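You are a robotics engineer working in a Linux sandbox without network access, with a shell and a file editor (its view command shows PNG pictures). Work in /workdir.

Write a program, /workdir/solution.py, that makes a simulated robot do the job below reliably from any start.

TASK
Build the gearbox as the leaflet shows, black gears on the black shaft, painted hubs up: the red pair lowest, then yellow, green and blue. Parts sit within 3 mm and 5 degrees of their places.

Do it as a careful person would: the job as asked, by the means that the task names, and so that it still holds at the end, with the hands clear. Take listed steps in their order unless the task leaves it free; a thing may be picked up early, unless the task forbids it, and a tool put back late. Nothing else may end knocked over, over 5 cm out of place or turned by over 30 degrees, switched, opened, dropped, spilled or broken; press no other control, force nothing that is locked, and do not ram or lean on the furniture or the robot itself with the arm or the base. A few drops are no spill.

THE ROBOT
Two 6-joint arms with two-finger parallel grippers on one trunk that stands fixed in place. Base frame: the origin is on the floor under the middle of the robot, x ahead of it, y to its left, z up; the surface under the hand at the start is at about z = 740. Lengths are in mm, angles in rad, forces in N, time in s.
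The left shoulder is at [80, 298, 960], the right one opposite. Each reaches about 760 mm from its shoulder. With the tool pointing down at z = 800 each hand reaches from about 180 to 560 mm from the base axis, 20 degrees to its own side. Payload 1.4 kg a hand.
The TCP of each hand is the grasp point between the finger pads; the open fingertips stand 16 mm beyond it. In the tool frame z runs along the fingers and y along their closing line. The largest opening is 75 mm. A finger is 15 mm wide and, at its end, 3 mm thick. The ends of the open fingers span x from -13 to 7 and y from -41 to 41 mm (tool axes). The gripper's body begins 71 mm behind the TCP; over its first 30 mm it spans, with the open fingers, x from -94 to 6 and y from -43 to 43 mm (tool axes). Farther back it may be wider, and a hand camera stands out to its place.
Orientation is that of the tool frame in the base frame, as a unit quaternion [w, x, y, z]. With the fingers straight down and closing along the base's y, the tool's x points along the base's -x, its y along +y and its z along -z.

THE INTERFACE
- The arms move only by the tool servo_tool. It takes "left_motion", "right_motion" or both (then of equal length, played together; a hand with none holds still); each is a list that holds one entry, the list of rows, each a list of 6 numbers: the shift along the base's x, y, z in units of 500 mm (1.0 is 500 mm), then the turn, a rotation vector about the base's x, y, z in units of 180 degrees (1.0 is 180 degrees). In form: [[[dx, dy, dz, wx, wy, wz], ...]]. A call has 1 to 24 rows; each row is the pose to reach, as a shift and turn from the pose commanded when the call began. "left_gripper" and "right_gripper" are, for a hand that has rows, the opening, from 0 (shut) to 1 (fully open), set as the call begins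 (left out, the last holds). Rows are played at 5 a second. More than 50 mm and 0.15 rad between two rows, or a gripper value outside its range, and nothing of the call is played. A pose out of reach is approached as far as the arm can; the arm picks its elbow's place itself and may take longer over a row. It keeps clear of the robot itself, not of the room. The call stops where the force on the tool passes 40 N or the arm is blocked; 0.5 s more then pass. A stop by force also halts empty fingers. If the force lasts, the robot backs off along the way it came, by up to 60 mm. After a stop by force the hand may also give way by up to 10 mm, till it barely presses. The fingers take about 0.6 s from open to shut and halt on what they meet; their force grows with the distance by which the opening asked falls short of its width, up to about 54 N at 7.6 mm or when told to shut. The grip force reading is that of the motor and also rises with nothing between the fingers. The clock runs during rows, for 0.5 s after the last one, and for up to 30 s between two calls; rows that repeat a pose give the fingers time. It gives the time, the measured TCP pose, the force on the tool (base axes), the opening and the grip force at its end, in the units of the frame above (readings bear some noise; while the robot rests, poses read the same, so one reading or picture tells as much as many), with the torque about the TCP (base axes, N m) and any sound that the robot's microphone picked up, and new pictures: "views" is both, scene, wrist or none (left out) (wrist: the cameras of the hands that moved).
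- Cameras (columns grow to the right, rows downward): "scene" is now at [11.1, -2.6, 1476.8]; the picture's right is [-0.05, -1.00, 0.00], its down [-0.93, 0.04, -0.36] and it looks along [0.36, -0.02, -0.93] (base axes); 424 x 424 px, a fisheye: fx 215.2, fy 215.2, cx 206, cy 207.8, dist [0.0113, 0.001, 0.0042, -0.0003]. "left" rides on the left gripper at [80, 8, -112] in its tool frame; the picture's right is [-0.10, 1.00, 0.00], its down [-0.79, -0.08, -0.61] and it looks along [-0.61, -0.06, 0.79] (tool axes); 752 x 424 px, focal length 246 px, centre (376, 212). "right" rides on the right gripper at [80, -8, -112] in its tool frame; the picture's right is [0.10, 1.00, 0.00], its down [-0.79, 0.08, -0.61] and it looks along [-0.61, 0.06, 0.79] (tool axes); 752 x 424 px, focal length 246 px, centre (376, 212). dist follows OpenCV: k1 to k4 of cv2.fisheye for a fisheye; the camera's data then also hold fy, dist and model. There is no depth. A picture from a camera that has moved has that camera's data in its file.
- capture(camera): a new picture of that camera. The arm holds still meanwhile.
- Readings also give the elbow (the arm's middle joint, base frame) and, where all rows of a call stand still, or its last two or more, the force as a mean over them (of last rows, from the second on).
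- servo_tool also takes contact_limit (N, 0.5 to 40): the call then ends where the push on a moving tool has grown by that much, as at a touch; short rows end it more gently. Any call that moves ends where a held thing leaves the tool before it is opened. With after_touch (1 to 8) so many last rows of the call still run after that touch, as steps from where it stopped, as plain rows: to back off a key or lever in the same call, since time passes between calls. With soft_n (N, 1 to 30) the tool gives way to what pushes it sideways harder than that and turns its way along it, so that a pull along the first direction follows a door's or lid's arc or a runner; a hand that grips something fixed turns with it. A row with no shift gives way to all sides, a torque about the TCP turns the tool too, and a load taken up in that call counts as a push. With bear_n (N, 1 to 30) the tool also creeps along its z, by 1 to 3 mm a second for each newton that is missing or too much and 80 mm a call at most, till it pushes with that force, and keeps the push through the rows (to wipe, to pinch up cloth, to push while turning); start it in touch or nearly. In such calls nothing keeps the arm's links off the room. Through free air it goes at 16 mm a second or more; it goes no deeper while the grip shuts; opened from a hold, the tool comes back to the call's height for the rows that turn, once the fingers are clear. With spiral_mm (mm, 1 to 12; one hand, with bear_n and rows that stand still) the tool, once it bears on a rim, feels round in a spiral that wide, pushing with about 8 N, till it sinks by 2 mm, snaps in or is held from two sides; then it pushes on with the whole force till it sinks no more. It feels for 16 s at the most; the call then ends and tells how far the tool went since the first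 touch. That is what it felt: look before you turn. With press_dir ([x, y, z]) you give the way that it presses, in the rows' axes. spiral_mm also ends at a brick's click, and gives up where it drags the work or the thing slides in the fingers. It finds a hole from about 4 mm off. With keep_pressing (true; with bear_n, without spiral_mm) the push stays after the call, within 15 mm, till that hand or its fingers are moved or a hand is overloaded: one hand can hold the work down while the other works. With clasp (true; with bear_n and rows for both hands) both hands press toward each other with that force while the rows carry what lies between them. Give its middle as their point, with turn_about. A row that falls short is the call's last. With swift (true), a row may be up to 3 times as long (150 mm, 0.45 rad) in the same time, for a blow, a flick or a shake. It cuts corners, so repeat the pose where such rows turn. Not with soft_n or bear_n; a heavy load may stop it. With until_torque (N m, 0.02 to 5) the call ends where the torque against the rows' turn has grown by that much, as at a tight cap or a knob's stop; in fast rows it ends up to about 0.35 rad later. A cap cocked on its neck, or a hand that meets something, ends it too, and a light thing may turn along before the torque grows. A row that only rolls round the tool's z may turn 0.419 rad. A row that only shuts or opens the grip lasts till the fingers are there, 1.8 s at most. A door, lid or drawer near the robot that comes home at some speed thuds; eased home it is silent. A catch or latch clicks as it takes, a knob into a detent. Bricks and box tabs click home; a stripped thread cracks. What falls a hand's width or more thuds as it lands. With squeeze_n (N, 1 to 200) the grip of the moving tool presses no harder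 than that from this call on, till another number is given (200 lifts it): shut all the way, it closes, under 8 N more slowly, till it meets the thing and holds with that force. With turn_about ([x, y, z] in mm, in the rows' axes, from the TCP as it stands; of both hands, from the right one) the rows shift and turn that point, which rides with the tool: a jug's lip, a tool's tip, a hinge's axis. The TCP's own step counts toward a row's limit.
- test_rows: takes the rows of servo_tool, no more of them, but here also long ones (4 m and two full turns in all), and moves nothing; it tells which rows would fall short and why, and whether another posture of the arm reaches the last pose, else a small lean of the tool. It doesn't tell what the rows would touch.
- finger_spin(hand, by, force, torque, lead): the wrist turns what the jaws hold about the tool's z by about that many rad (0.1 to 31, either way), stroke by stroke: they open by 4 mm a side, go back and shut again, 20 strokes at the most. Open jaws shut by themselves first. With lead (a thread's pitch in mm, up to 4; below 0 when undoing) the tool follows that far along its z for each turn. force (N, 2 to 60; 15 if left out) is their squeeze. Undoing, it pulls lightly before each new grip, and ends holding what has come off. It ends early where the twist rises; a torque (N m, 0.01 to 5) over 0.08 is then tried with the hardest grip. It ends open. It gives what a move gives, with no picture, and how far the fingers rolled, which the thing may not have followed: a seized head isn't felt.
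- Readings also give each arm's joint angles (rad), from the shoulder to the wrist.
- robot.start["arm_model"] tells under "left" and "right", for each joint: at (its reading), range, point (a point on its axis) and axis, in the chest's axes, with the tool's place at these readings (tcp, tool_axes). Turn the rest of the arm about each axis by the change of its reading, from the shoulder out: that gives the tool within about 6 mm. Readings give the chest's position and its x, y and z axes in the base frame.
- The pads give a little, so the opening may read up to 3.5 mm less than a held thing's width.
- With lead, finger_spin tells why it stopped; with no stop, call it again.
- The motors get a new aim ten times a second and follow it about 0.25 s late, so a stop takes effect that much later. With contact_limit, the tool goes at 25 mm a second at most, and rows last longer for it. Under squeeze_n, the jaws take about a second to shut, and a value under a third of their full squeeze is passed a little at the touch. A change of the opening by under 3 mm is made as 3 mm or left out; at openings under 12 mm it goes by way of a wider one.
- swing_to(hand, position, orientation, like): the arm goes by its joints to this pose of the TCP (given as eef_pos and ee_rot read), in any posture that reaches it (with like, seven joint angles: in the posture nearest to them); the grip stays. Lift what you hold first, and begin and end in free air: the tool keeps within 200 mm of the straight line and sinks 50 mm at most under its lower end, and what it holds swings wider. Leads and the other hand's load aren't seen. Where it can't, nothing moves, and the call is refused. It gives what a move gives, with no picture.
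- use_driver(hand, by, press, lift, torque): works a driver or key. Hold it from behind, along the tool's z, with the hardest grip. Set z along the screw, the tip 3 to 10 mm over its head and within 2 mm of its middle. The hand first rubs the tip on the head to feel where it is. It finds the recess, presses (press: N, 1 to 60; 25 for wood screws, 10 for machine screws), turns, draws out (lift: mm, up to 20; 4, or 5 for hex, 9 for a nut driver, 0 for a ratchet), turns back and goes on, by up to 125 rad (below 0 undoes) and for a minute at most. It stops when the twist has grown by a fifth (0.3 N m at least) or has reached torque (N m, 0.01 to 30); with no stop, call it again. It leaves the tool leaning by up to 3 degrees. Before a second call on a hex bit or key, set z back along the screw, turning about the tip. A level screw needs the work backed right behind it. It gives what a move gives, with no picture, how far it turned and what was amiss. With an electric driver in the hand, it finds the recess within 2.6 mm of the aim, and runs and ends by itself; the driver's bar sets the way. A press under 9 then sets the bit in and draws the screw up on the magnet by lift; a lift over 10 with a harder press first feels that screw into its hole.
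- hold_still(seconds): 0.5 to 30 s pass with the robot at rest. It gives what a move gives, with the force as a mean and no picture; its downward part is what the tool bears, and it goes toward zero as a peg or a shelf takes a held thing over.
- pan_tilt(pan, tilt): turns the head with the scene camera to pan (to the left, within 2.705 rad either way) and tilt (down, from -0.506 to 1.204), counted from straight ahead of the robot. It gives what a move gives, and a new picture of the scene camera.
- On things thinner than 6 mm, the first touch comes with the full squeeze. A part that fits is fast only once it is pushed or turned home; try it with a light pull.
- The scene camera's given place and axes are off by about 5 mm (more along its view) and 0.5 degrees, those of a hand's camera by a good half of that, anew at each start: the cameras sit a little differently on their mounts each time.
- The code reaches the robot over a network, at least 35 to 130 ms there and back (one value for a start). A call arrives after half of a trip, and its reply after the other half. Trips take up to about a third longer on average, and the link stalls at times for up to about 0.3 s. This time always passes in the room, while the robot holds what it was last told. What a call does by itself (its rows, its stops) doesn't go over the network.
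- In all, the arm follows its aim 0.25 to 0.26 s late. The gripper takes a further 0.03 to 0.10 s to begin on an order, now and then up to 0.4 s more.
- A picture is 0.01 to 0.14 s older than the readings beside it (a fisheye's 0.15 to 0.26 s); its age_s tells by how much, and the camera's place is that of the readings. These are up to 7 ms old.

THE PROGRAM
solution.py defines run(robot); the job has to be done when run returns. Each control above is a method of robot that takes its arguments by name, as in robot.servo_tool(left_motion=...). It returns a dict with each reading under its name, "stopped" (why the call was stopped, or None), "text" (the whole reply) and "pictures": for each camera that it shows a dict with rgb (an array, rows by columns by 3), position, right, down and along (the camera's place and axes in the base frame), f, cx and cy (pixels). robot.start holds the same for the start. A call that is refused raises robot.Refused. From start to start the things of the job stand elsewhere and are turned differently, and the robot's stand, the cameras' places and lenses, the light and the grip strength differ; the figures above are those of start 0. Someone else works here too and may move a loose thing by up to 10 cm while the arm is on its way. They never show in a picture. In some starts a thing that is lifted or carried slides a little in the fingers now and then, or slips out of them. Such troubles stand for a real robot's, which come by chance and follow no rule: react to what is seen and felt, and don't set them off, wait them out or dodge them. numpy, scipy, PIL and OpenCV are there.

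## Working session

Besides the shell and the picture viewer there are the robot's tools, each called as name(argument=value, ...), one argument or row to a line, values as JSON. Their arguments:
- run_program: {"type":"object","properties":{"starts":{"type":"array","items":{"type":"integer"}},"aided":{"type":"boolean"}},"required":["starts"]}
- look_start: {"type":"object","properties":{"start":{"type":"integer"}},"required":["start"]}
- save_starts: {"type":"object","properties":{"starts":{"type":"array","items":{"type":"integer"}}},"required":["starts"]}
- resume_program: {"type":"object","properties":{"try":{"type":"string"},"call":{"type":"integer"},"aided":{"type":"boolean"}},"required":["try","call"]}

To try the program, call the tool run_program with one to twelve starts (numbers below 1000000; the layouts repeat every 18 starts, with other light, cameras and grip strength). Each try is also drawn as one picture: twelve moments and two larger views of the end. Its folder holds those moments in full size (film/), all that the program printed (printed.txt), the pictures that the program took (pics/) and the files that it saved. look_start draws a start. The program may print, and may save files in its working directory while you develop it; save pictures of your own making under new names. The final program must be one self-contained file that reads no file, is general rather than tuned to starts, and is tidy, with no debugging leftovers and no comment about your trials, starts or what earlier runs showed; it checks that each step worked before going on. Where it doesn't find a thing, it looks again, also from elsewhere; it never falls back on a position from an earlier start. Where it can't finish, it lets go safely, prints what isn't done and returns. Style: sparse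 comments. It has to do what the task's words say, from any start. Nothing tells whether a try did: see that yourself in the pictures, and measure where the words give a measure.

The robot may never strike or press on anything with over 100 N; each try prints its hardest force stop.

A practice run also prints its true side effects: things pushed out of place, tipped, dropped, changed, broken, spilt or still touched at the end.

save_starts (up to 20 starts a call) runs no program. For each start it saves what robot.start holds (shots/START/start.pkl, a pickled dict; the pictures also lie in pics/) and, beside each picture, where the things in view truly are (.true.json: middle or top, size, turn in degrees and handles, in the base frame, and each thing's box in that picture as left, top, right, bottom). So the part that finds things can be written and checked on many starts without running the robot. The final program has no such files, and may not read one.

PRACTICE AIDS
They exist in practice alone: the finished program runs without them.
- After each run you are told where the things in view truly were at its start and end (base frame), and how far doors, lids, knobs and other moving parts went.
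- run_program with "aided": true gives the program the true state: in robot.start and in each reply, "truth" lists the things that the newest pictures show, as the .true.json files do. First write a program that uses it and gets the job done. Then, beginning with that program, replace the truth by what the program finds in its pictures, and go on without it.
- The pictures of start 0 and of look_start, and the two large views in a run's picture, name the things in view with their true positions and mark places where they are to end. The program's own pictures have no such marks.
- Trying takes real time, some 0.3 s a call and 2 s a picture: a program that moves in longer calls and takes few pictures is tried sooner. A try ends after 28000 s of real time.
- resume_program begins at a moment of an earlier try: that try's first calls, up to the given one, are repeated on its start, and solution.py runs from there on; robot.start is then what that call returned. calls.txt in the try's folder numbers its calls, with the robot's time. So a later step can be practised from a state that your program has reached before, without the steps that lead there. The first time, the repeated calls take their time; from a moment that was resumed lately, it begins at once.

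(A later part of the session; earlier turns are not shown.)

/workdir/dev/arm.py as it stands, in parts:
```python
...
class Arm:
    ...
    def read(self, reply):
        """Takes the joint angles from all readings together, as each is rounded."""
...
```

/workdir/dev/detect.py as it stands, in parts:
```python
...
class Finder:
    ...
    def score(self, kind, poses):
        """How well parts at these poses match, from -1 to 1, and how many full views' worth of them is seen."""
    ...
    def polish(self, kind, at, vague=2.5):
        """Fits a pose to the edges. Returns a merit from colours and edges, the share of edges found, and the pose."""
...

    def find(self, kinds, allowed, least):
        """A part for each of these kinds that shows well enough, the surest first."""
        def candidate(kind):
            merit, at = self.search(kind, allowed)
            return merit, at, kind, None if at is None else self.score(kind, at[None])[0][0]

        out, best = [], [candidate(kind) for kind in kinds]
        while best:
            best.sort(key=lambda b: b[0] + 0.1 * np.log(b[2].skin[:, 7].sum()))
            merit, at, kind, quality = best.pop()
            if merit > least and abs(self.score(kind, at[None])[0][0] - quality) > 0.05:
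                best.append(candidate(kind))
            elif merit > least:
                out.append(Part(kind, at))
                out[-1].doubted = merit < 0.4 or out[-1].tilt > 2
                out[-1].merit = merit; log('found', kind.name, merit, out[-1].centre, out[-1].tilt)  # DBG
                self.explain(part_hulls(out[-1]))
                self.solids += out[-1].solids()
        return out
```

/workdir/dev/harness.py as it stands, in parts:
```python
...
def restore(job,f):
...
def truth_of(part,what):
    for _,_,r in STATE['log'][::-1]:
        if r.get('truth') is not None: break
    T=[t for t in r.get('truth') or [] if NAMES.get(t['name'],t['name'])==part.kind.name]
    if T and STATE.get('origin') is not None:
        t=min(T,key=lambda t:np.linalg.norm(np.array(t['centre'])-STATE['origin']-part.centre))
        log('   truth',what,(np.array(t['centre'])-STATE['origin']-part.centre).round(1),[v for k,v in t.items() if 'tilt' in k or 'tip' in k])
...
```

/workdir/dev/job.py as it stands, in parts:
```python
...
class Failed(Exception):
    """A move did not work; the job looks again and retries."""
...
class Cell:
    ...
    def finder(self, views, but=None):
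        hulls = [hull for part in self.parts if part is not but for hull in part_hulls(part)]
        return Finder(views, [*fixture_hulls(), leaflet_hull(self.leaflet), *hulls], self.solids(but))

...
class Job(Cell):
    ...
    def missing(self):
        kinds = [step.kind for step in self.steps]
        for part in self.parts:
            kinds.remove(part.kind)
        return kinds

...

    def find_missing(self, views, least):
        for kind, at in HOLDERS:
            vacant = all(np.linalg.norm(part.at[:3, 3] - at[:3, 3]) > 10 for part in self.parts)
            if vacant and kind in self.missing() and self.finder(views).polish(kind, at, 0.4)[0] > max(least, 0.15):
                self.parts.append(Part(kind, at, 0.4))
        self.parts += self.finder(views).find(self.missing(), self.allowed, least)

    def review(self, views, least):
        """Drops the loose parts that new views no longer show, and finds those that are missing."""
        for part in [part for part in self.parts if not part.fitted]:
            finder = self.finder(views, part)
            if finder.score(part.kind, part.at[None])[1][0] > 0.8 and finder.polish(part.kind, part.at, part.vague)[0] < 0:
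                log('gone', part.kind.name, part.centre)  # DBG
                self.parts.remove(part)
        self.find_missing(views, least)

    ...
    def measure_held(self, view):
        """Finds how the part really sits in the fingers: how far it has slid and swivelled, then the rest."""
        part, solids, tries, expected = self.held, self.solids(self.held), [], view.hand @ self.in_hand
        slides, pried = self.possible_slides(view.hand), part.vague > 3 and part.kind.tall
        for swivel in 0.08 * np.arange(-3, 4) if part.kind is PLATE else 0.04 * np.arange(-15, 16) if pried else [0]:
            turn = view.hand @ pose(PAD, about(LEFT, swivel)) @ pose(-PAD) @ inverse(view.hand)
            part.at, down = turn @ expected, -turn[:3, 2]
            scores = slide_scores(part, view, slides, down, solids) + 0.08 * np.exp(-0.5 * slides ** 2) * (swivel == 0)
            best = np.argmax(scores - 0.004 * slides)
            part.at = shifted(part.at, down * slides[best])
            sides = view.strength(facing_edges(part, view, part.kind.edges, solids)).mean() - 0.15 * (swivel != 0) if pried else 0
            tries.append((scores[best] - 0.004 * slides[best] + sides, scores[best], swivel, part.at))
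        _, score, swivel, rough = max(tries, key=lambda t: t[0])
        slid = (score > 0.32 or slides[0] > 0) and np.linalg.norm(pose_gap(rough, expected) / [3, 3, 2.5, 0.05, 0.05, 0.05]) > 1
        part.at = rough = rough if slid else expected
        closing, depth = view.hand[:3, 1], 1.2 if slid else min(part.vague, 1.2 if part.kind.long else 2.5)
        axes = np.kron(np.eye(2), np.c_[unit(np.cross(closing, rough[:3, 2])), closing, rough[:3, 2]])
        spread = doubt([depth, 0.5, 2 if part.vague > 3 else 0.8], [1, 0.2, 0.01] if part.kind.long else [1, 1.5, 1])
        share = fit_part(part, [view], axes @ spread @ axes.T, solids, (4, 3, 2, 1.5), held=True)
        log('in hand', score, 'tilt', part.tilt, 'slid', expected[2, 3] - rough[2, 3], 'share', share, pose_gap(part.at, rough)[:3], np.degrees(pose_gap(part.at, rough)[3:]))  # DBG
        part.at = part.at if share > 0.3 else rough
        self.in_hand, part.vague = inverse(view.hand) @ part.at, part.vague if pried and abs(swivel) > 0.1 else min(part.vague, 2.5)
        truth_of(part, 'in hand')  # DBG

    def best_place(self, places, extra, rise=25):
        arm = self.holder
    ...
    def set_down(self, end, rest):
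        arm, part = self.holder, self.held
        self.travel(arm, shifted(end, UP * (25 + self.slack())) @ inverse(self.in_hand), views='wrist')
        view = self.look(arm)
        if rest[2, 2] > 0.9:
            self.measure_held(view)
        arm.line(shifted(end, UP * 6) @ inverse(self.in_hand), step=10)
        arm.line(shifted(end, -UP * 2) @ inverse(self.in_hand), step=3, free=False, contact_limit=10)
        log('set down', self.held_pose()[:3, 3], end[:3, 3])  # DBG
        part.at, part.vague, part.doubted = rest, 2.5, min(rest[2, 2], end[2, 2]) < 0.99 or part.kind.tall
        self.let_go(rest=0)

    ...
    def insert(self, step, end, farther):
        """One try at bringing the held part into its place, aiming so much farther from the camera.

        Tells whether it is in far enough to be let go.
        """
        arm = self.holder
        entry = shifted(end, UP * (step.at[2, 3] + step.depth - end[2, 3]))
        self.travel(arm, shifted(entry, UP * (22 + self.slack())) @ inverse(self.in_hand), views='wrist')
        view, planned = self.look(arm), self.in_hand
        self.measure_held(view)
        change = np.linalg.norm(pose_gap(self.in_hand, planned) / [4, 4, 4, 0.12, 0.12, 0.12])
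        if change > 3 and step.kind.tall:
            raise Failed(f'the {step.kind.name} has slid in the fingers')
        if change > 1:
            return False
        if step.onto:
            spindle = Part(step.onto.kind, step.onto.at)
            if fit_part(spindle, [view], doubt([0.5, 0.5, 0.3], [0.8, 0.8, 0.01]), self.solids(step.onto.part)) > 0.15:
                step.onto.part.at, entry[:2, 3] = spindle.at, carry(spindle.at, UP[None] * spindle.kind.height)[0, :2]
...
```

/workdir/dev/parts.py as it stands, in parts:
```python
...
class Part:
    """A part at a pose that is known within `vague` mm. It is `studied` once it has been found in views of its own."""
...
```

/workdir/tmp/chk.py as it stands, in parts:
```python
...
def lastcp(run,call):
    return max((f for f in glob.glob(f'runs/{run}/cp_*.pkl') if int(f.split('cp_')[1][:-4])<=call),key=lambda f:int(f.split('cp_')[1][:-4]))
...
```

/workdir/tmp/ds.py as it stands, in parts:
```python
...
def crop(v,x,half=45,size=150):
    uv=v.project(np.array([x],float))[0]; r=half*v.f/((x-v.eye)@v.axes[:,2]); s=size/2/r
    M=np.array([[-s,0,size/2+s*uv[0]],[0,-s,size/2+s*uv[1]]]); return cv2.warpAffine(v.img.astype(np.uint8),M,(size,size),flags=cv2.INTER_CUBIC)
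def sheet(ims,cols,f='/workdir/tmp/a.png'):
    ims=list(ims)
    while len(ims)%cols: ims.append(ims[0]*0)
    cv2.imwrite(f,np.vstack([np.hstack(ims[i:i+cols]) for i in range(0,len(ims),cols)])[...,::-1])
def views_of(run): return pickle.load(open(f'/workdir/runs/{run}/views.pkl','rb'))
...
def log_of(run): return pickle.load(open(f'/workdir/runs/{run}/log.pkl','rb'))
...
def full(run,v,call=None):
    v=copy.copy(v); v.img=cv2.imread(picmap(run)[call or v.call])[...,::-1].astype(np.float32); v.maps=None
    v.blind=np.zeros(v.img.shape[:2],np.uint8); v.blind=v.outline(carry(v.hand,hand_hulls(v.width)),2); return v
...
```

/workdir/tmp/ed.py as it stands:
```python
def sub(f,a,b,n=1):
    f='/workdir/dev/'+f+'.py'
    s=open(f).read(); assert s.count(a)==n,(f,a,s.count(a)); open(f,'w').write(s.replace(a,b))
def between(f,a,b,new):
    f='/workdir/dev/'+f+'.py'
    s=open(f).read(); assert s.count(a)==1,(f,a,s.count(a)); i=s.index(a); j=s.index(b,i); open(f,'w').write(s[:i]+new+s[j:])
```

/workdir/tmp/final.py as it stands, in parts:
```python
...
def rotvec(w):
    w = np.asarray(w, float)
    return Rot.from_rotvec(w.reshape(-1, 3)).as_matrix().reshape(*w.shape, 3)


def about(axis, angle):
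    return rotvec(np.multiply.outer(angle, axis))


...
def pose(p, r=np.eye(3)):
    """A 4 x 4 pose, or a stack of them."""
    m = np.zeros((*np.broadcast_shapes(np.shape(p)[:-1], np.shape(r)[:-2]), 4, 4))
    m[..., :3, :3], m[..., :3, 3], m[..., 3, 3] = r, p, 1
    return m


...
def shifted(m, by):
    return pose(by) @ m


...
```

run_program(
  starts=[19,20,21,22,23,24,26,29],
  aided=true,
)

```text
start 19: the program ran to its end; ended at 1041 s after 330 calls; force stops 0; side effects: none; picture: runs/034_start19/film.png
truly, at the start (base frame, mm): ball bearing middle [384.0, -34.0, 759.0], turned -76.0 degrees; main shaft middle [624.0, 60.0, 804.0], turned -90.0 degrees; thrust washer middle [624.0, 135.0, 763.0], turned -90.0 degrees; dowel pin middle [484.0, 145.0, 765.0], turned -2.0 degrees; ball bearing middle [375.0, -168.0, 759.0], turned 155.0 degrees; output shaft middle [624.0, -240.0, 801.0], turned -90.0 degrees; thrust washer middle [624.0, -315.0, 763.0], turned -90.0 degrees; dowel pin middle [325.0, -338.0, 751.0], turned -61.0 degrees; smallest black gear middle [431.0, 342.0, 752.0], turned 178.0 degrees; largest silver gear middle [506.0, -414.0, 760.0], turned 102.0 degrees; small black gear middle [448.0, 50.0, 760.0], turned 76.0 degrees; large silver gear middle [345.0, -395.0, 760.0], turned 36.0 degrees; large black gear middle [586.0, 281.0, 760.0], turned -38.0 degrees; small silver gear middle [681.0, -432.0, 756.0], turned -70.0 degrees; largest black gear middle [354.0, 47.0, 760.0], turned -36.0 degrees; smallest silver gear middle [327.0, -243.0, 755.0], turned 15.0 degrees
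truly, at the end (base frame, mm): ball bearing middle [519.0, -69.0, 783.0], turned 161.0 degrees; main shaft middle [519.0, -69.0, 818.0], turned -97.0 degrees; thrust washer middle [625.0, 130.0, 763.0], turned -95.0 degrees; ball bearing middle [519.0, -111.0, 783.0], turned -176.0 degrees; output shaft middle [519.0, -111.0, 815.0], turned -80.0 degrees; thrust washer middle [519.0, -69.0, 790.0], turned -110.0 degrees; dowel pin middle [325.0, -338.0, 751.0], turned -61.0 degrees; largest silver gear middle [506.0, -414.0, 760.0], turned 102.0 degrees; small black gear middle [448.0, 50.0, 760.0], turned 76.0 degrees; large silver gear middle [345.0, -395.0, 760.0], turned 36.0 degrees; large black gear middle [586.0, 281.0, 760.0], turned -38.0 degrees; small silver gear middle [681.0, -432.0, 755.0], turned -70.0 degrees; largest black gear middle [354.0, 47.0, 760.0], turned -36.0 degrees; smallest silver gear middle [327.0, -243.0, 755.0], turned 15.0 degrees; shift drum middle [585.0, -503.0, 799.0], turned 4.0 degrees; end plate middle [459.0, 261.0, 770.0], turned 0.0 degrees
Setback: injected drop
Setback: injected drop
Setback: no thrust washer is in sight
Setback: no thrust washer is in sight
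Setback: no thrust washer is in sight
Setback: no thrust washer is in sight
Setback: no thrust washer is in sight
Setback: no thrust washer is in sight
Setback: no thrust washer is in sight
Setback: no thrust washer is in sight
Setback: no thrust washer is in sight
Not fitted (no thrust washer is in sight): thrust washer, dowel pin, dowel pin

start 20: the program ran to its end; ended at 599 s after 262 calls; force stops 0; side effects: none; picture: runs/034_start20/film.png
truly, at the start (base frame, mm): ball bearing middle [411.0, 108.0, 759.0], turned 87.0 degrees; main shaft middle [624.0, 160.0, 804.0], turned -90.0 degrees; thrust washer middle [624.0, 235.0, 763.0], turned -90.0 degrees; dowel pin middle [422.0, 68.0, 765.0], turned 73.0 degrees; ball bearing middle [372.0, -113.0, 759.0], turned -179.0 degrees; output shaft middle [624.0, -140.0, 801.0], turned -90.0 degrees; dowel pin middle [577.0, -262.0, 765.0], turned 51.0 degrees; smallest black gear middle [350.0, 216.0, 760.0], turned 173.0 degrees; largest silver gear middle [357.0, -312.0, 760.0], turned 165.0 degrees; small black gear middle [424.0, 175.0, 760.0], turned -111.0 degrees; large silver gear middle [658.0, -303.0, 760.0], turned 166.0 degrees; large black gear middle [638.0, 344.0, 760.0], turned 171.0 degrees; small silver gear middle [537.0, -378.0, 760.0], turned -99.0 degrees; largest black gear middle [450.0, 443.0, 755.0], turned -118.0 degrees; smallest silver gear middle [390.0, -34.0, 760.0], turned -20.0 degrees; shift drum middle [494.0, -318.0, 799.0], turned -166.0 degrees
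truly, at the end (base frame, mm): ball bearing middle [519.0, 31.0, 783.0], turned -29.0 degrees; main shaft middle [519.0, 31.0, 818.0], turned -110.0 degrees; thrust washer middle [519.0, 31.0, 790.0], turned -159.0 degrees; dowel pin middle [519.0, 84.0, 846.0], turned 79.0 degrees; ball bearing middle [519.0, -11.0, 783.0], turned -154.0 degrees; output shaft middle [519.0, -11.0, 815.0], turned -70.0 degrees; thrust washer middle [519.0, -11.0, 790.0], turned 16.0 degrees; dowel pin middle [519.0, -64.0, 846.0], turned 72.0 degrees; largest silver gear middle [357.0, -312.0, 760.0], turned 165.0 degrees; small black gear middle [424.0, 175.0, 760.0], turned -111.0 degrees; large silver gear middle [658.0, -303.0, 760.0], turned 166.0 degrees; large black gear middle [638.0, 344.0, 760.0], turned 171.0 degrees; small silver gear middle [537.0, -378.0, 760.0], turned -99.0 degrees; largest black gear middle [450.0, 443.0, 755.0], turned -118.0 degrees; smallest silver gear middle [390.0, -34.0, 760.0], turned -20.0 degrees; shift drum middle [494.0, -318.0, 799.0], turned -166.0 degrees
Setback: the ball bearing has moved
Setback: injected drop
Setback: no silver shaft can be taken
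Setback: injected drop
Setback: injected drop
Setback: injected drop
Setback: injected drop
The gearbox is built.

start 21: the program ran to its end; ended at 836 s after 363 calls; force stops 0; side effects: none; picture: runs/034_start21/film.png
truly, at the start (base frame, mm): ball bearing middle [515.0, 299.0, 759.0], turned -179.0 degrees; main shaft middle [624.0, 210.0, 804.0], turned -90.0 degrees; thrust washer middle [624.0, 285.0, 763.0], turned -90.0 degrees; dowel pin middle [529.0, 250.0, 765.0], turned -44.0 degrees; ball bearing middle [505.0, -291.0, 759.0], turned 168.0 degrees; output shaft middle [624.0, -90.0, 801.0], turned -90.0 degrees; thrust washer middle [624.0, -165.0, 763.0], turned -90.0 degrees; smallest black gear middle [306.0, 303.0, 746.0], turned 93.0 degrees; largest silver gear middle [391.0, -40.0, 760.0], turned 51.0 degrees; small black gear middle [582.0, 229.0, 760.0], turned 73.0 degrees; large silver gear middle [517.0, -144.0, 760.0], turned 173.0 degrees; large black gear middle [347.0, 125.0, 760.0], turned -72.0 degrees; small silver gear middle [326.0, -148.0, 755.0], turned 171.0 degrees; largest black gear middle [406.0, 140.0, 760.0], turned 91.0 degrees; smallest silver gear middle [628.0, -229.0, 760.0], turned 2.0 degrees; shift drum middle [391.0, -228.0, 799.0], turned -23.0 degrees
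truly, at the end (base frame, mm): ball bearing middle [519.0, 81.0, 783.0], turned 110.0 degrees; main shaft middle [519.0, 81.0, 818.0], turned -109.0 degrees; thrust washer middle [519.0, 81.0, 790.0], turned 74.0 degrees; dowel pin middle [519.0, 134.0, 846.0], turned -143.0 degrees; ball bearing middle [519.0, 39.0, 783.0], turned -126.0 degrees; output shaft middle [519.0, 39.0, 815.0], turned 28.0 degrees; thrust washer middle [519.0, 39.0, 790.0], turned -136.0 degrees; dowel pin middle [519.0, -14.0, 846.0], turned 37.0 degrees; largest silver gear middle [391.0, -40.0, 760.0], turned 51.0 degrees; large silver gear middle [517.0, -144.0, 760.0], turned 173.0 degrees; large black gear middle [347.0, 125.0, 760.0], turned -72.0 degrees; small silver gear middle [326.0, -148.0, 755.0], turned 170.0 degrees; largest black gear middle [406.0, 140.0, 760.0], turned 91.0 degrees; smallest silver gear middle [628.0, -229.0, 760.0], turned 2.0 degrees; shift drum middle [391.0, -228.0, 799.0], turned -23.0 degrees; end plate middle [459.0, 411.0, 770.0], turned 0.0 degrees
Setback: injected drop
Setback: injected drop
Setback: injected drop
Setback: the fingers missed the thrust washer
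Setback: injected drop
Setback: injected drop
The gearbox is built.

start 22: the program ran to its end; ended at 580 s after 258 calls; force stops 0; side effects: none; picture: runs/034_start22/film.png
truly, at the start (base frame, mm): ball bearing middle [520.0, 231.0, 759.0], turned -176.0 degrees; main shaft middle [674.0, 160.0, 804.0], turned -90.0 degrees; dowel pin middle [407.0, 211.0, 765.0], turned -169.0 degrees; ball bearing middle [382.0, -4.0, 755.0], turned -179.0 degrees; output shaft middle [674.0, -140.0, 801.0], turned -90.0 degrees; dowel pin middle [454.0, 19.0, 765.0], turned 35.0 degrees; smallest black gear middle [437.0, 278.0, 760.0], turned 83.0 degrees; largest silver gear middle [524.0, -339.0, 760.0], turned -43.0 degrees; small black gear middle [709.0, 372.0, 760.0], turned 76.0 degrees; large silver gear middle [384.0, -242.0, 759.0], turned -26.0 degrees; large black gear middle [544.0, 167.0, 760.0], turned 47.0 degrees; small silver gear middle [624.0, -296.0, 760.0], turned 59.0 degrees; largest black gear middle [410.0, 96.0, 760.0], turned -117.0 degrees; smallest silver gear middle [734.0, -351.0, 754.0], turned 105.0 degrees; shift drum middle [460.0, -188.0, 799.0], turned 44.0 degrees; end plate middle [509.0, 361.0, 770.0], turned 0.0 degrees
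truly, at the end (base frame, mm): ball bearing middle [569.0, 31.0, 783.0], turned -167.0 degrees; main shaft middle [569.0, 31.0, 818.0], turned -110.0 degrees; thrust washer middle [569.0, 31.0, 790.0], turned -95.0 degrees; dowel pin middle [570.0, 84.0, 846.0], turned -172.0 degrees; ball bearing middle [569.0, -11.0, 783.0], turned 131.0 degrees; output shaft middle [569.0, -11.0, 815.0], turned -77.0 degrees; thrust washer middle [569.0, -11.0, 790.0], turned -144.0 degrees; dowel pin middle [569.0, -64.0, 846.0], turned 24.0 degrees; largest silver gear middle [524.0, -339.0, 760.0], turned -43.0 degrees; small black gear middle [709.0, 372.0, 760.0], turned 76.0 degrees; large silver gear middle [384.0, -242.0, 758.0], turned -26.0 degrees; large black gear middle [544.0, 167.0, 760.0], turned 47.0 degrees; small silver gear middle [624.0, -296.0, 760.0], turned 59.0 degrees; largest black gear middle [410.0, 96.0, 760.0], turned -117.0 degrees; smallest silver gear middle [734.0, -351.0, 754.0], turned 105.0 degrees; shift drum middle [460.0, -188.0, 799.0], turned 44.0 degrees
Setback: injected drop
Setback: injected drop
Setback: injected drop
Setback: injected drop
Setback: injected drop
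The gearbox is built.

start 23: the program ran to its end; ended at 612 s after 252 calls; force stops 0; side effects: none; picture: runs/034_start23/film.png
truly, at the start (base frame, mm): ball bearing middle [463.0, 134.0, 759.0], turned 35.0 degrees; main shaft middle [624.0, 110.0, 804.0], turned -90.0 degrees; dowel pin middle [390.0, 232.0, 765.0], turned -126.0 degrees; ball bearing middle [516.0, -388.0, 759.0], turned 55.0 degrees; output shaft middle [624.0, -190.0, 801.0], turned -90.0 degrees; dowel pin middle [641.0, -55.0, 765.0], turned 174.0 degrees; largest silver gear middle [342.0, -196.0, 760.0], turned 18.0 degrees; small black gear middle [331.0, 22.0, 755.0], turned -35.0 degrees; large silver gear middle [370.0, -357.0, 760.0], turned -147.0 degrees; large black gear middle [534.0, 128.0, 760.0], turned -102.0 degrees; small silver gear middle [644.0, -422.0, 760.0], turned -93.0 degrees; largest black gear middle [343.0, 100.0, 760.0], turned -42.0 degrees; smallest silver gear middle [334.0, -73.0, 758.0], turned 153.0 degrees; shift drum middle [526.0, -262.0, 799.0], turned -74.0 degrees; end plate middle [459.0, 311.0, 770.0], turned 0.0 degrees; gearbox board middle [504.0, -40.0, 758.0], turned -90.0 degrees
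truly, at the end (base frame, mm): ball bearing middle [519.0, -19.0, 783.0], turned -150.0 degrees; main shaft middle [519.0, -19.0, 818.0], turned -97.0 degrees; thrust washer middle [519.0, -19.0, 790.0], turned -138.0 degrees; dowel pin middle [520.0, 33.0, 846.0], turned -145.0 degrees; ball bearing middle [519.0, -61.0, 783.0], turned 169.0 degrees; output shaft middle [519.0, -62.0, 815.0], turned -70.0 degrees; thrust washer middle [519.0, -61.0, 790.0], turned -27.0 degrees; dowel pin middle [519.0, -114.0, 846.0], turned 139.0 degrees; smallest black gear middle [584.0, 140.0, 760.0], turned -179.0 degrees; largest silver gear middle [342.0, -196.0, 760.0], turned 18.0 degrees; small black gear middle [331.0, 22.0, 755.0], turned -35.0 degrees; large silver gear middle [370.0, -357.0, 760.0], turned -147.0 degrees; large black gear middle [534.0, 128.0, 760.0], turned -102.0 degrees; small silver gear middle [644.0, -422.0, 760.0], turned -93.0 degrees; largest black gear middle [343.0, 100.0, 760.0], turned -42.0 degrees; smallest silver gear middle [333.0, -73.0, 758.0], turned 153.0 degrees
Setback: injected drop
Setback: injected drop
Setback: injected drop
Setback: injected drop
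Setback: injected drop
The gearbox is built.

start 24: the program ran to its end; ended at 1098 s after 367 calls; force stops 0; side effects: none; picture: runs/034_start24/film.png
truly, at the start (base frame, mm): ball bearing middle [540.0, 303.0, 759.0], turned -39.0 degrees; main shaft middle [624.0, 210.0, 804.0], turned -90.0 degrees; thrust washer middle [624.0, 285.0, 763.0], turned -90.0 degrees; dowel pin middle [420.0, 187.0, 765.0], turned -110.0 degrees; ball bearing middle [482.0, -284.0, 759.0], turned 64.0 degrees; output shaft middle [624.0, -90.0, 801.0], turned -90.0 degrees; thrust washer middle [624.0, -165.0, 763.0], turned -90.0 degrees; smallest black gear middle [589.0, 458.0, 760.0], turned -124.0 degrees; largest silver gear middle [412.0, -110.0, 760.0], turned -25.0 degrees; small black gear middle [343.0, 185.0, 760.0], turned -110.0 degrees; large silver gear middle [384.0, 19.0, 760.0], turned 68.0 degrees; large black gear middle [553.0, 216.0, 760.0], turned -5.0 degrees; small silver gear middle [594.0, -330.0, 760.0], turned -69.0 degrees; largest black gear middle [332.0, 261.0, 757.0], turned -115.0 degrees; smallest silver gear middle [330.0, -218.0, 756.0], turned -151.0 degrees; shift drum middle [489.0, -107.0, 799.0], turned -171.0 degrees
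truly, at the end (base frame, mm): ball bearing middle [519.0, 81.0, 783.0], turned 103.0 degrees; main shaft middle [519.0, 81.0, 818.0], turned -100.0 degrees; thrust washer middle [519.0, 80.0, 790.0], turned -170.0 degrees; ball bearing middle [519.0, 39.0, 783.0], turned -142.0 degrees; output shaft middle [519.0, 39.0, 815.0], turned -73.0 degrees; thrust washer middle [628.0, -163.0, 763.0], turned -91.0 degrees; dowel pin middle [676.0, -255.0, 751.0], turned 180.0 degrees; largest silver gear middle [412.0, -110.0, 760.0], turned -25.0 degrees; small black gear middle [343.0, 185.0, 760.0], turned -110.0 degrees; large silver gear middle [384.0, 19.0, 760.0], turned 68.0 degrees; large black gear middle [553.0, 216.0, 760.0], turned -5.0 degrees; small silver gear middle [594.0, -330.0, 760.0], turned -69.0 degrees; largest black gear middle [331.0, 261.0, 756.0], turned -115.0 degrees; smallest silver gear middle [330.0, -218.0, 756.0], turned -151.0 degrees; shift drum middle [489.0, -107.0, 799.0], turned -171.0 degrees; end plate middle [459.0, 411.0, 770.0], turned 0.0 degrees
Setback: injected drop
Setback: injected drop
Setback: injected drop
Setback: no thrust washer is in sight
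Setback: no thrust washer is in sight
Setback: no thrust washer is in sight
Setback: no thrust washer is in sight
Setback: no thrust washer is in sight
Setback: no thrust washer is in sight
Setback: no thrust washer is in sight
Setback: no thrust washer is in sight
Not fitted (no thrust washer is in sight): thrust washer, dowel pin, dowel pin

start 26: the program ran to its end; ended at 686 s after 286 calls; force stops 0; side effects: none; picture: runs/034_start26/film.png
truly, at the start (base frame, mm): ball bearing middle [340.0, 139.0, 759.0], turned -176.0 degrees; main shaft middle [624.0, 210.0, 804.0], turned -90.0 degrees; thrust washer middle [624.0, 285.0, 763.0], turned -90.0 degrees; ball bearing middle [410.0, -119.0, 759.0], turned 154.0 degrees; output shaft middle [624.0, -90.0, 801.0], turned -90.0 degrees; dowel pin middle [479.0, -94.0, 765.0], turned -132.0 degrees; smallest black gear middle [420.0, 164.0, 760.0], turned -55.0 degrees; largest silver gear middle [443.0, -267.0, 760.0], turned -28.0 degrees; small black gear middle [500.0, 213.0, 760.0], turned 93.0 degrees; large silver gear middle [543.0, -152.0, 760.0], turned 123.0 degrees; large black gear middle [652.0, 418.0, 760.0], turned 66.0 degrees; small silver gear middle [352.0, -197.0, 760.0], turned -92.0 degrees; largest black gear middle [476.0, 276.0, 760.0], turned 17.0 degrees; smallest silver gear middle [374.0, -15.0, 760.0], turned -19.0 degrees; shift drum middle [573.0, -294.0, 799.0], turned 147.0 degrees; end plate middle [459.0, 411.0, 770.0], turned 0.0 degrees
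truly, at the end (base frame, mm): ball bearing middle [519.0, 81.0, 783.0], turned 89.0 degrees; main shaft middle [519.0, 81.0, 818.0], turned -112.0 degrees; thrust washer middle [519.0, 80.0, 790.0], turned -140.0 degrees; dowel pin middle [519.0, 134.0, 846.0], turned -34.0 degrees; ball bearing middle [519.0, 39.0, 783.0], turned 143.0 degrees; output shaft middle [519.0, 39.0, 815.0], turned -70.0 degrees; thrust washer middle [519.0, 39.0, 790.0], turned -59.0 degrees; dowel pin middle [520.0, -14.0, 846.0], turned -127.0 degrees; smallest black gear middle [420.0, 164.0, 760.0], turned -55.0 degrees; largest silver gear middle [443.0, -267.0, 760.0], turned -28.0 degrees; small black gear middle [500.0, 213.0, 760.0], turned 93.0 degrees; large silver gear middle [543.0, -152.0, 760.0], turned 123.0 degrees; large black gear middle [652.0, 418.0, 760.0], turned 66.0 degrees; small silver gear middle [352.0, -197.0, 760.0], turned -92.0 degrees; largest black gear middle [476.0, 276.0, 760.0], turned 17.0 degrees; smallest silver gear middle [374.0, -15.0, 760.0], turned -19.0 degrees
Setback: injected drop
Setback: injected drop
The thrust washer shows only faintly in its place, but nowhere else.
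Setback: injected drop
Setback: injected drop
Setback: injected drop
The gearbox is built.

start 29: the program ran to its end; ended at 902 s after 358 calls; force stops 0; side effects: none; picture: runs/034_start29/film.png
truly, at the start (base frame, mm): ball bearing middle [551.0, 193.0, 759.0], turned -103.0 degrees; main shaft middle [624.0, 110.0, 804.0], turned -90.0 degrees; dowel pin middle [558.0, 148.0, 765.0], turned 84.0 degrees; ball bearing middle [334.0, -241.0, 756.0], turned 60.0 degrees; output shaft middle [624.0, -190.0, 801.0], turned -90.0 degrees; thrust washer middle [624.0, -265.0, 763.0], turned -90.0 degrees; dowel pin middle [582.0, -435.0, 765.0], turned 156.0 degrees; smallest black gear middle [371.0, 173.0, 760.0], turned -164.0 degrees; largest silver gear middle [331.0, -326.0, 758.0], turned -127.0 degrees; small black gear middle [470.0, 241.0, 760.0], turned -94.0 degrees; large silver gear middle [331.0, -146.0, 757.0], turned -27.0 degrees; large black gear middle [605.0, 361.0, 760.0], turned 100.0 degrees; small silver gear middle [637.0, -429.0, 760.0], turned -172.0 degrees; largest black gear middle [459.0, 183.0, 760.0], turned -120.0 degrees; smallest silver gear middle [473.0, -384.0, 760.0], turned 83.0 degrees; shift drum middle [541.0, -392.0, 799.0], turned 25.0 degrees
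truly, at the end (base frame, mm): ball bearing middle [519.0, -19.0, 783.0], turned -144.0 degrees; main shaft middle [519.0, -19.0, 818.0], turned -106.0 degrees; thrust washer middle [497.0, 11.0, 769.0], turned -148.0 degrees; dowel pin middle [519.0, 34.0, 846.0], turned 71.0 degrees; ball bearing middle [519.0, -61.0, 783.0], turned 127.0 degrees; output shaft middle [519.0, -61.0, 815.0], turned -70.0 degrees; thrust washer middle [519.0, -61.0, 790.0], turned -105.0 degrees; dowel pin middle [519.0, -114.0, 846.0], turned -167.0 degrees; largest silver gear middle [331.0, -326.0, 758.0], turned -127.0 degrees; small black gear middle [470.0, 241.0, 760.0], turned -94.0 degrees; large silver gear middle [331.0, -146.0, 757.0], turned -27.0 degrees; large black gear middle [605.0, 361.0, 760.0], turned 100.0 degrees; small silver gear middle [637.0, -429.0, 760.0], turned -172.0 degrees; largest black gear middle [459.0, 183.0, 760.0], turned -120.0 degrees; smallest silver gear middle [473.0, -384.0, 760.0], turned 83.0 degrees; shift drum middle [541.0, -392.0, 799.0], turned 25.0 degrees
Setback: injected drop
Setback: injected drop
The thrust washer shows only faintly in its place, but nowhere else.
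Setback: injected drop
Setback: the fingers missed the thrust washer
Setback: the fingers missed the thrust washer
Setback: the thrust washer is not where it was seen
Setback: injected drop
Setback: injected drop
The gearbox is built.
```

```bash
cd /workdir; for s in 29 26; do echo "== $s"; awk '/===== thrust/{p=1} /===== dowel/{p=0} p' runs/034_start$s/dbg.txt | grep -v "settle\|checkpoint\|view\|plan" | cut -c1-130 | head -64; done
```

```text
== 29
[121] ===== thrust washer [105. 225. 9.] 0.00
[123] sight 0.95 share 0.55 seen 2.06 [ 0.03 0.28 -0.04]
[124] sight 0.70 share 0.54 seen 1.61 [0.13 0.11 0.15]
[129] gripped 24.30 26 [-0.11 0.94 -1.54]
[129] truth at grip [ 0.8 -0.4 -0.6] [1]
[132] INJECT drop at [ 83.84 160.58 139.31]
[134] FAILED injected drop
[138] found thrust washer 0.51 [ 90.04 154.05 1.1 ] 0.01
[138] ===== thrust washer [ 90.04 154.05 1.1 ] 0.01
[139] sight 0.87 share 0.55 seen 1.26 [0.15 0.42 0.02]
[140] sight 0.98 share 0.63 seen 0.92 [ 0.41 -0.16 0.01]
[145] gripped 26.30 26 [ 0.23 -0.54 1.52]
[145] truth at grip [-4.6 2.7 9.4] [59]
[148] in hand 0.25 tilt 0.57 slid 0.00 share 0.36 [0.01 0.1 0.18] [-0.15 -0.02 0. ]
[148] truth in hand [-1.4 3.1 6.4] [59]
[148] shaft top [-0.02 20.95]
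[154] entered False [ 0.33 21.33 107.85] [0.8, -0.6, 0.8]
[155] STOPPED stopped in row 8 (left hand): the force on the tool changed by as much as was asked; the commanded pose now lies on 
[155] down True [ 6.03 17.62 98.84] end 42.00 [-3.2, 1.4, 1.4]
[157] placed 0.21 0.51 1
[157] truth placed [-22. 30. -21.5] [180]
[161] placed 0.39 -1.90 1
[161] truth placed [-22. 30. -21.5] [180]
[182] ===== thrust washer [ 105. -225. 9.] 0.00
[183] sight 0.91 share 0.60 seen 2.09 [ 0.06 -0.4 -0.02]
[184] sight 0.96 share 0.62 seen 1.62 [0.04 0.09 0.06]
[189] gripped 23.80 26 [1.67 0.61 2.21]
[189] truth at grip [ 0.9 -0.7 -0.5] [1]
[191] INJECT drop at [ 107.99 -224.86 105.39]
[193] FAILED injected drop
[199] found thrust washer 0.41 [ 94.82 -231.8 13. ] 90.00
[199] ===== thrust washer [ 94.82 -231.8 13. ] 90.00
[202] believed 0.36 0.32 [ 94.82 -231.8 13. ] 90.00
[202] search 0.42 [ 94.47 -231.49 13. ] 90.00 35:0.42/0.34 90:0.42/0.36
[202] truth studied [ 5.5 6.5 -4.5] [41]
[203] sight 0.11 share 0.26 seen 0.97 [0. 0. 0.]
[204] sight 0.08 share 0.26 seen 1.62 [0. 0. 0.]
[207] gripped 3.60 26 [-2.89 -2.29 2.96]
[207] truth at grip [ 0.5 10.5 -1.5] [75]
[208] FAILED the fingers missed the thrust washer
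[208] ===== thrust washer [ 94.47 -231.49 13. ] 90.00
[212] believed 0.07 0.33 [ 94.47 -231.49 13. ] 90.00
[212] search 0.40 [ 93.11 -221.79 13. ] 90.00 35:0.41/0.27 90:0.40/0.39
[212] truth studied [ 6.9 -2.2 -4.5] [37]
[213] sight 0.42 share 0.49 seen 1.34 [1.7 0.41 0.04]
[214] sight 0.57 share 0.46 seen 1.88 [ 0.23 0.17 -0.09]
[217] gripped 1.50 26 [-8.28 -3.12 1.32]
[217] truth at grip [ 2. -11.8 -0.4] [86]
[218] FAILED the fingers missed the thrust washer
[218] ===== thrust washer [ 95.04 -221.2 12.94] 90.65
[222] believed -0.55 0.22 [ 95.04 -221.2 12.94] 90.65
[222] search -0.05 [ 94.64 -231.15 13. ] 90.00 35:-0.06/0.18 90:-0.05/0.39
[222] truth studied [ 2.4 0.1 -0.5] [82]
[222] FAILED the thrust washer is not where it was seen
[232] found thrust washer 0.30 [ 97. -231.28 12.64] 94.82
[232] ===== thrust washer [ 97. -231.28 12.64] 94.82
[235] believed 0.42 0.73 [ 97.24 -231.3 12.66] 96.99
[235] search 0.04 [ 96.77 -232.19 12.97] 91.12 35:-0.07/0.24 90:0.04/0.53
[235] truth studied [-0.2 0.3 -0.2] [82]
[236] sight 0.36 share 0.91 seen 1.26 [ 0.32 -0.06 -0.04]
[237] sight 0.00 share 0.74 seen 1.95 [ 0.16 0.45 -0.17]
[240] gripped 24.60 26 [ 0.97 -0.9 1.57]
[240] truth at grip [ 0.3 -1.1 0. ] [83]
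[246] set down [-128.16 -162.5 11.76] [-127. -162. 13.]
== 26
[97] ===== thrust washer [105. 225. 9.] 0.00
[99] sight 1.04 share 0.63 seen 2.10 [-0.15 0.06 -0.14]
[100] sight 0.23 share 0.37 seen 1.59 [0. 0. 0.]
[105] gripped 25.00 26 [ 0.07 0.08 -0.91]
[105] truth at grip [ 1.2 -1.1 -0.4] [1]
[107] INJECT drop at [106.63 224.74 81.99]
[109] FAILED injected drop
[114] found thrust washer 1.20 [ 78.1 219.8 0.63] 0.01
[114] ===== thrust washer [ 78.1 219.8 0.63] 0.01
[115] sight 1.23 share 0.90 seen 1.95 [-0.24 0.26 0.04]
[116] sight 0.96 share 0.72 seen 1.80 [ 0.08 0.16 -0.03]
[121] gripped 24.00 26 [2.54 0.5 1.66]
[121] truth at grip [ 2.1 -0.2 -0.1] [179]
[124] in hand 0.46 tilt 0.69 slid 0.00 share 0.52 [-0.18 0.13 0.09] [-0.29 0.03 0. ]
[124] truth in hand [ 0.7 -1. -0.2] [180]
[124] shaft top [ 0.39 21.38]
[126] entered False [ -0.84 21.43 106.47] [1.0, -0.6, 0.9]
[127] down False [-1.06 21.36 38.79] end 39.00 [0.5, 0.9, -0.2]
[129] placed 0.37 0.51 1
[129] truth placed [ 0. -1. -0.5] [180]
[133] placed 0.40 0.50 1
[133] truth placed [ 0. -1. -0.5] [180]
[152] ===== thrust washer [ 105. -225. 9.] 0.00
[153] sight 1.00 share 0.80 seen 0.75 [-0.04 -0.22 -0.17]
[154] sight 0.38 share 0.28 seen 0.98 [0. 0. 0.]
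[159] gripped 24.00 26 [1.06 0.13 1.51]
[159] truth at grip [ 0. 1.2 -0.3] [1]
[161] INJECT drop at [ 102.99 -226.28 103.78]
[163] FAILED injected drop
[169] found thrust washer 1.16 [ 75.22 -229.95 1.02] 0.06
[169] ===== thrust washer [ 75.22 -229.95 1.02] 0.06
[170] sight 0.98 share 0.69 seen 0.82 [-0.16 -0.91 -0.02]
[171] sight 0.97 share 0.70 seen 0.92 [-0.47 0.96 -0.01]
[176] gripped 24.00 26 [0.9 0.27 1.84]
[176] truth at grip [ 1.4 -1.1 0.5] [180]
[179] in hand 0.66 tilt 0.11 slid 0.00 share 0.42 [0.37 0.08 0.16] [ 0.18 -0.34 -0. ]
[179] truth in hand [-0.4 0. 0.5] [180]
[179] shaft top [ -0.15 -20.82]
[187] entered False [ -0.43 -20.64 101.24] [-0.1, 0.7, 1.0]
[188] down False [ -0.21 -20.25 37.71] end 37.00 [-0.5, -1.1, 1.2]
[190] placed 0.48 -0.40 1
[190] truth placed [ 0. 0. -0.5] [180]
[195] placed 0.46 0.74 1
[195] truth placed [ 0. 0. -0.5] [180]
```

```bash
cd /workdir/tmp; cat > e8.py <<'E'
from ed import *
between('job','    def find_missing','    def review','''    def find_missing(self, views, least):
        for kind, home in HOLDERS:
            if kind in self.missing() and all(np.linalg.norm(part.at[:3, 3] - home[:3, 3]) > 10 for part in self.parts):
                self.parts += self.finder(views).in_holder(kind, home, max(least, 0.15))
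        self.parts += self.finder(views).find(self.missing(), self.allowed, least)

''')
sub('detect','''    def find(self, kinds''','''    def in_holder(self, kind, home, least):
        """The part, if it shows in its holder: seated, or a little beside its seat."""
        beside = shifted(home, np.array([[x, y, 0] for x in np.arange(-6, 7, 1.5) for y in np.arange(-6, 7, 1.5)]))
        seated = self.polish(kind, home, 0.4)[0]
        merit, _, at = self.polish(kind, beside[self.score(kind, beside)[0].argmax()])
        log('   holder', kind.name, seated, merit, at[:3, 3] - home[:3, 3])  # DBG
        if merit > max(seated, least) + 0.35:
            return [Part(kind, at)]
        return [Part(kind, home, 0.4)] if seated > least else []

    def find(self, kinds''')
sub('job','''        change = np.linalg''','''        if clear < 0.28 and self.mishaps < 3:
            raise Failed(f'the {step.kind.name} does not show as it should in the fingers')
        change = np.linalg''')
sub('job','''        self.measure_held(view)
        if clear''','''        clear = self.measure_held(view)
        if clear''')
sub('job','''        truth_of(part, 'in hand')  # DBG
''','''        truth_of(part, 'in hand')  # DBG
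        return score
''')
sub('job','how far it has slid and swivelled, then the rest."""','its slide and swivel, then the rest. Returns how well it shows there."""')
E
python3 e8.py; cd ..; cat > tmp/ho.py <<'E'
import sys; sys.path.insert(0,'/workdir/tmp')
from chk import *
builtins.log=print
for run in ('034_start19','034_start24','034_start29'):
    t=open(f'runs/{run}/dbg.txt').read(); V=views_of(run)
    for c in [int(m) for m in re.findall(r'\[(\d+)\] FAILED injected',t)][1:3]:
        job=Job(R); restore(job,lastcp(run,c)); vs=[full(run,v) for v in V if v.call>c][:3]
        job.parts=[p for p in job.parts if all(np.linalg.norm(p.at[:3,3]-a[:3,3])>8 for _,a in HOLDERS)]
        print(run,c,[np.array(x['centre'])-STATE['origin'] for x in log_of(run)[vs[1].call][2]['truth'] if 'washer' in x['name']])
        for kind,at in HOLDERS[2:4]: job.finder(vs).in_holder(kind,at,.3)
rows=[]
for run in sorted(glob.glob('runs/02[489]_*')):
    run=run.split('/')[-1]
    if not os.path.exists(f'runs/{run}/views.pkl'): continue
    try: vs=[full(run,v) for v in views_of(run)[:12]]
    except Exception: continue
    job=Job(R); restore(job,lastcp(run,20)); job.parts=[]; got=[]; builtins.log=lambda *a:got.append(a)
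    for kind,at in HOLDERS: job.finder(vs).in_holder(kind,at,.15)
    rows.append([[a[2],a[3]-a[2]] for a in got])
rows=np.array(rows); print(len(rows),'seated min',rows[...,0].min(0),'gain max',rows[...,1].max(0))
E
python3 tmp/ho.py
```

```text
034_start19 109 [array([106. , 220. ,   8.5]), array([ 105. , -225. ,    8.5])]
   holder thrust washer -0.3923458844961803 -0.29485945724730206 [ 1.5 -3.   0. ]
   holder thrust washer 0.1934753268701913 0.1854455531358546 [ 0.08  0.02 -0.04]
034_start24 146 [array([105. , 225. ,   8.5]), array([ 105. , -225. ,    8.5])]
   holder thrust washer 0.9418777234799413 0.9222927423990415 [0.31 0.87 0.14]
   holder thrust washer 0.4701251610885206 0.48432868659660316 [0.14 0.47 0.06]
034_start24 180 [array([ 0. , 20. , 35.5]), array([ 109. , -223. ,    8.5])]
   holder thrust washer -0.43636725930482595 -0.42745907133148 [6. 6. 0.]
   holder thrust washer -0.6700455800000518 -0.5785430138877513 [-6.   1.5  0. ]
034_start29 134 [array([ 85. , 156. ,  10.5]), array([ 105. , -225. ,    8.5])]
   holder thrust washer -0.9130394487926918 -0.909512833703767 [6. 3. 0.]
   holder thrust washer 0.3188464145098391 0.31867382721352716 [-0.13  0.37  0.09]
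034_start29 193 [array([-22. ,  51. ,  14.5]), array([ 100. , -225. ,    8.5])]
   holder thrust washer -0.6582686967187376 -0.6284724299698395 [-6.  6.  0.]
   holder thrust washer 0.24096913329951844 0.7012579892626832 [-4.18 -1.25 -0.11]
28 seated min [0.1  0.55 0.29 0.23 0.53] gain max [0.03 0.02 0.03 0.03 0.02]
```

```bash
cd /workdir; cat > tmp/t1.py <<'E'
import sys; sys.path.insert(0,'/workdir/tmp')
from chk import *
ims=[]
for run,c,x in (('034_start19',109,[105,225,8]),('034_start24',180,[105,-225,8])):
    vs=[full(run,v) for v in views_of(run) if v.call>c][:3]
    print([x for x in log_of(run)[vs[1].call][2]['truth'] if 'washer' in x['name']])
    ims+=[crop(v,np.array(x,float),30,220) for v in vs]
for run in sorted(glob.glob('runs/02[489]_*')):
    run=run.split('/')[-1]
    try: vs=[full(run,v) for v in views_of(run)[:12]]
    except Exception: continue
    job=Job(R); restore(job,lastcp(run,20)); job.parts=[]
    f=job.finder(vs); m=f.polish(*HOLDERS[0],0.4)
    print(run,'%.2f %.2f seen %.2f'%(m[0],m[1],f.score(MAIN_SHAFT,HOLDERS[0][1][None])[1][0]),end='; ')
    if m[0]<.2: ims+=[crop(v,np.array([105,150,50.]),70,220) for v in vs[6:]]
sheet(ims,6)
E
python3 tmp/t1.py
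```

```text
[{'name': 'thrust washer', 'centre': [625.0, 130.0, 763.0], 'size': [26.0, 26.0, 2.0], 'yaw': -94.0, 'tilt': 40, 'foot_top_z': [752.0, 774.0]}, {'name': 'thrust washer', 'centre': [624.0, -315.0, 763.0], 'size': [26.0, 26.0, 2.0], 'yaw': -90.0, 'tilt': 0, 'foot_top_z': [762.0, 764.0]}]
[{'name': 'thrust washer', 'centre': [519.0, 80.0, 790.0], 'size': [26.0, 26.0, 2.0], 'yaw': -170.0, 'tilt': 0, 'foot_top_z': [789.0, 791.0]}, {'name': 'thrust washer', 'centre': [628.0, -163.0, 763.0], 'size': [26.0, 26.0, 2.0], 'yaw': -91.0, 'tilt': 41, 'foot_top_z': [750.0, 776.0]}]
024_start20 0.38 0.60 seen 1.61; 024_start24 0.26 0.51 seen 2.98; 024_start26 0.32 0.55 seen 2.90; 024_start27 0.58 0.70 seen 2.08; 024_start30 0.16 0.54 seen 1.16; 024_start31 0.30 0.56 seen 1.73; 024_start32 0.40 0.65 seen 3.25; 024_start35 0.21 0.56 seen 1.64; 028_start64 0.40 0.53 seen 2.69; 028_start66 0.34 0.62 seen 1.19; 028_start67 0.34 0.61 seen 1.74; 028_start70 0.33 0.48 seen 1.96; 028_start71 0.10 0.34 seen 1.61; 028_start82 0.35 0.51 seen 2.77; 028_start84 0.24 0.58 seen 1.09; 028_start85 0.45 0.62 seen 1.87; 029_start101 0.51 0.64 seen 2.97; 029_start104 0.28 0.57 seen 3.12; 029_start65 0.53 0.65 seen 3.00; 029_start67 0.37 0.60 seen 1.78; 029_start68 0.54 0.75 seen 3.29; 029_start69 0.44 0.70 seen 2.83; 029_start70 0.36 0.46 seen 1.97; 029_start87 0.35 0.61 seen 2.88; 029_start88 0.39 0.56 seen 2.23; 029_start91 0.35 0.59 seen 1.91; 029_start94 0.30 0.53 seen 2.97; 029_start99 0.57 0.69 seen 2.15; 
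```

View /workdir/tmp/a.png

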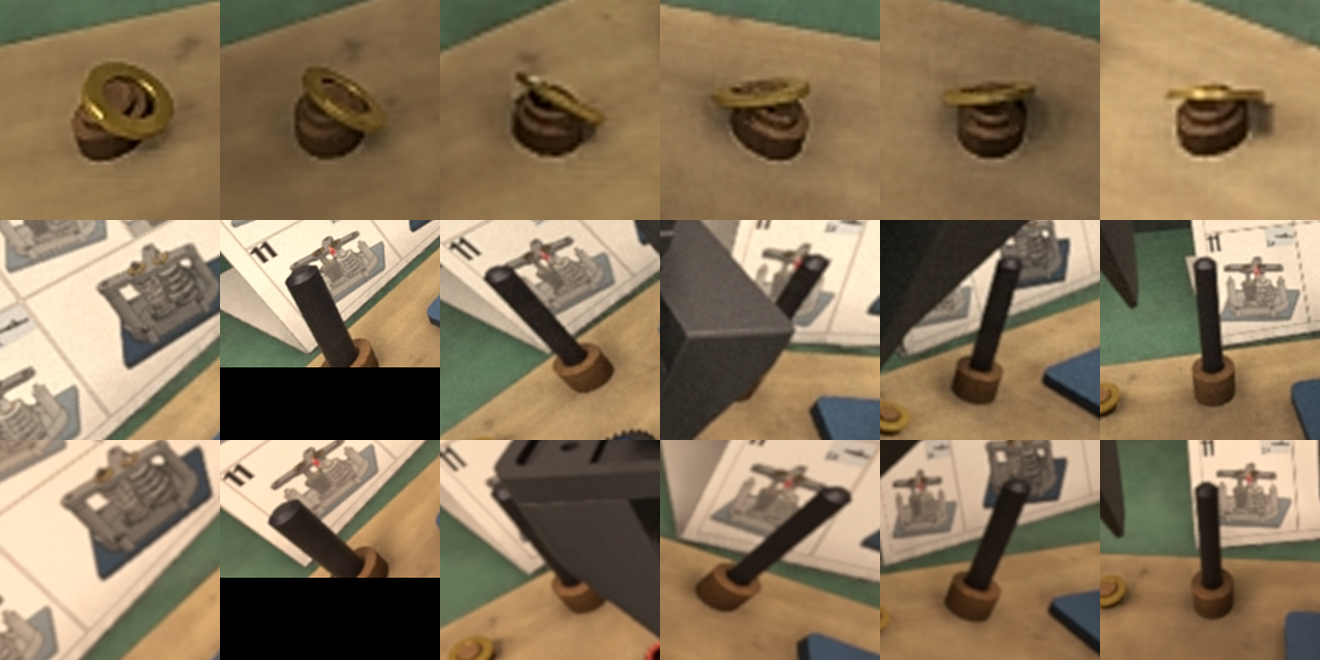

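```bash
cd /workdir/tmp; cat > e9.py <<'E'
from ed import *
between('detect','    def in_holder','    def find(','''    def in_holder(self, kind, home, least):
        """The part, if it shows in its holder: seated, or askew as after a fall."""
        sides = about(UP, np.radians(np.arange(0, 360, 15)))
        askew = np.concatenate([pose(off * sides[:, 0], rotvec(lean * np.cross(UP, sides[:, 0]))) for off, lean in ((3, 0), (5, 0.7))])
        askew = home @ pose(kind.middle) @ askew @ pose(-kind.middle)
        seated = self.polish(kind, home, 0.4)[0]
        merit, _, at = self.polish(kind, askew[self.score(kind, askew)[0].argmax()])
        log('   holder', kind.name, seated, merit, at[:3, 3] - home[:3, 3], Part(kind, at).tilt)  # DBG
        if merit > max(seated, least) + 0.25:
            return [Part(kind, at)]
        return [Part(kind, home, 0.4)] if seated > least else []

''')
sub('job','max(least, 0.15))','max(least - 0.15, 0))')
E
python3 e9.py; cd ..; python3 tmp/ho.py
```

```text
034_start19 109 [array([106. , 220. ,   8.5]), array([ 105. , -225. ,    8.5])]
   holder thrust washer -0.3923458844961803 0.7387194932686092 [ 1.17 -4.1   0.37] 40.2330950485367
   holder thrust washer 0.1934753268701913 0.1979148213455932 [-0.26  0.69  0.16] 0.03633387321996061
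034_start24 146 [array([105. , 225. ,   8.5]), array([ 105. , -225. ,    8.5])]
   holder thrust washer 0.9418777234799413 0.9246393436275604 [0.29 0.88 0.15] 0.03545188335047966
   holder thrust washer 0.4701251610885206 0.4851819977530796 [0.07 0.62 0.13] 0.04492881360936048
034_start24 180 [array([ 0. , 20. , 35.5]), array([ 109. , -223. ,    8.5])]
   holder thrust washer -0.43636725930482595 -0.07541461640266033 [-3.08  3.08  0.24] 40.10704565915761
   holder thrust washer -0.6700455800000518 0.23915001348293724 [3.92 2.26 0.32] 40.52744910167243
034_start29 134 [array([ 85. , 156. ,  10.5]), array([ 105. , -225. ,    8.5])]
   holder thrust washer -0.9130394487926918 -0.6473447488877159 [4.36 0.   0.24] 40.10704565915763
   holder thrust washer 0.3188464145098391 0.3185358231221449 [-0.2   0.51  0.14] 0.07052683278114359
034_start29 193 [array([-22. ,  51. ,  14.5]), array([ 100. , -225. ,    8.5])]
   holder thrust washer -0.6582686967187376 -0.18121186358972052 [4.21 1.13 0.24] 40.10704565915761
   holder thrust washer 0.24096913329951844 1.0617711313562546 [-3.6  -1.34  0.25] 40.43275623396295
28 seated min [0.1  0.55 0.29 0.23 0.53] gain max [0.04 0.03 0.04 0.03 0.02]
```

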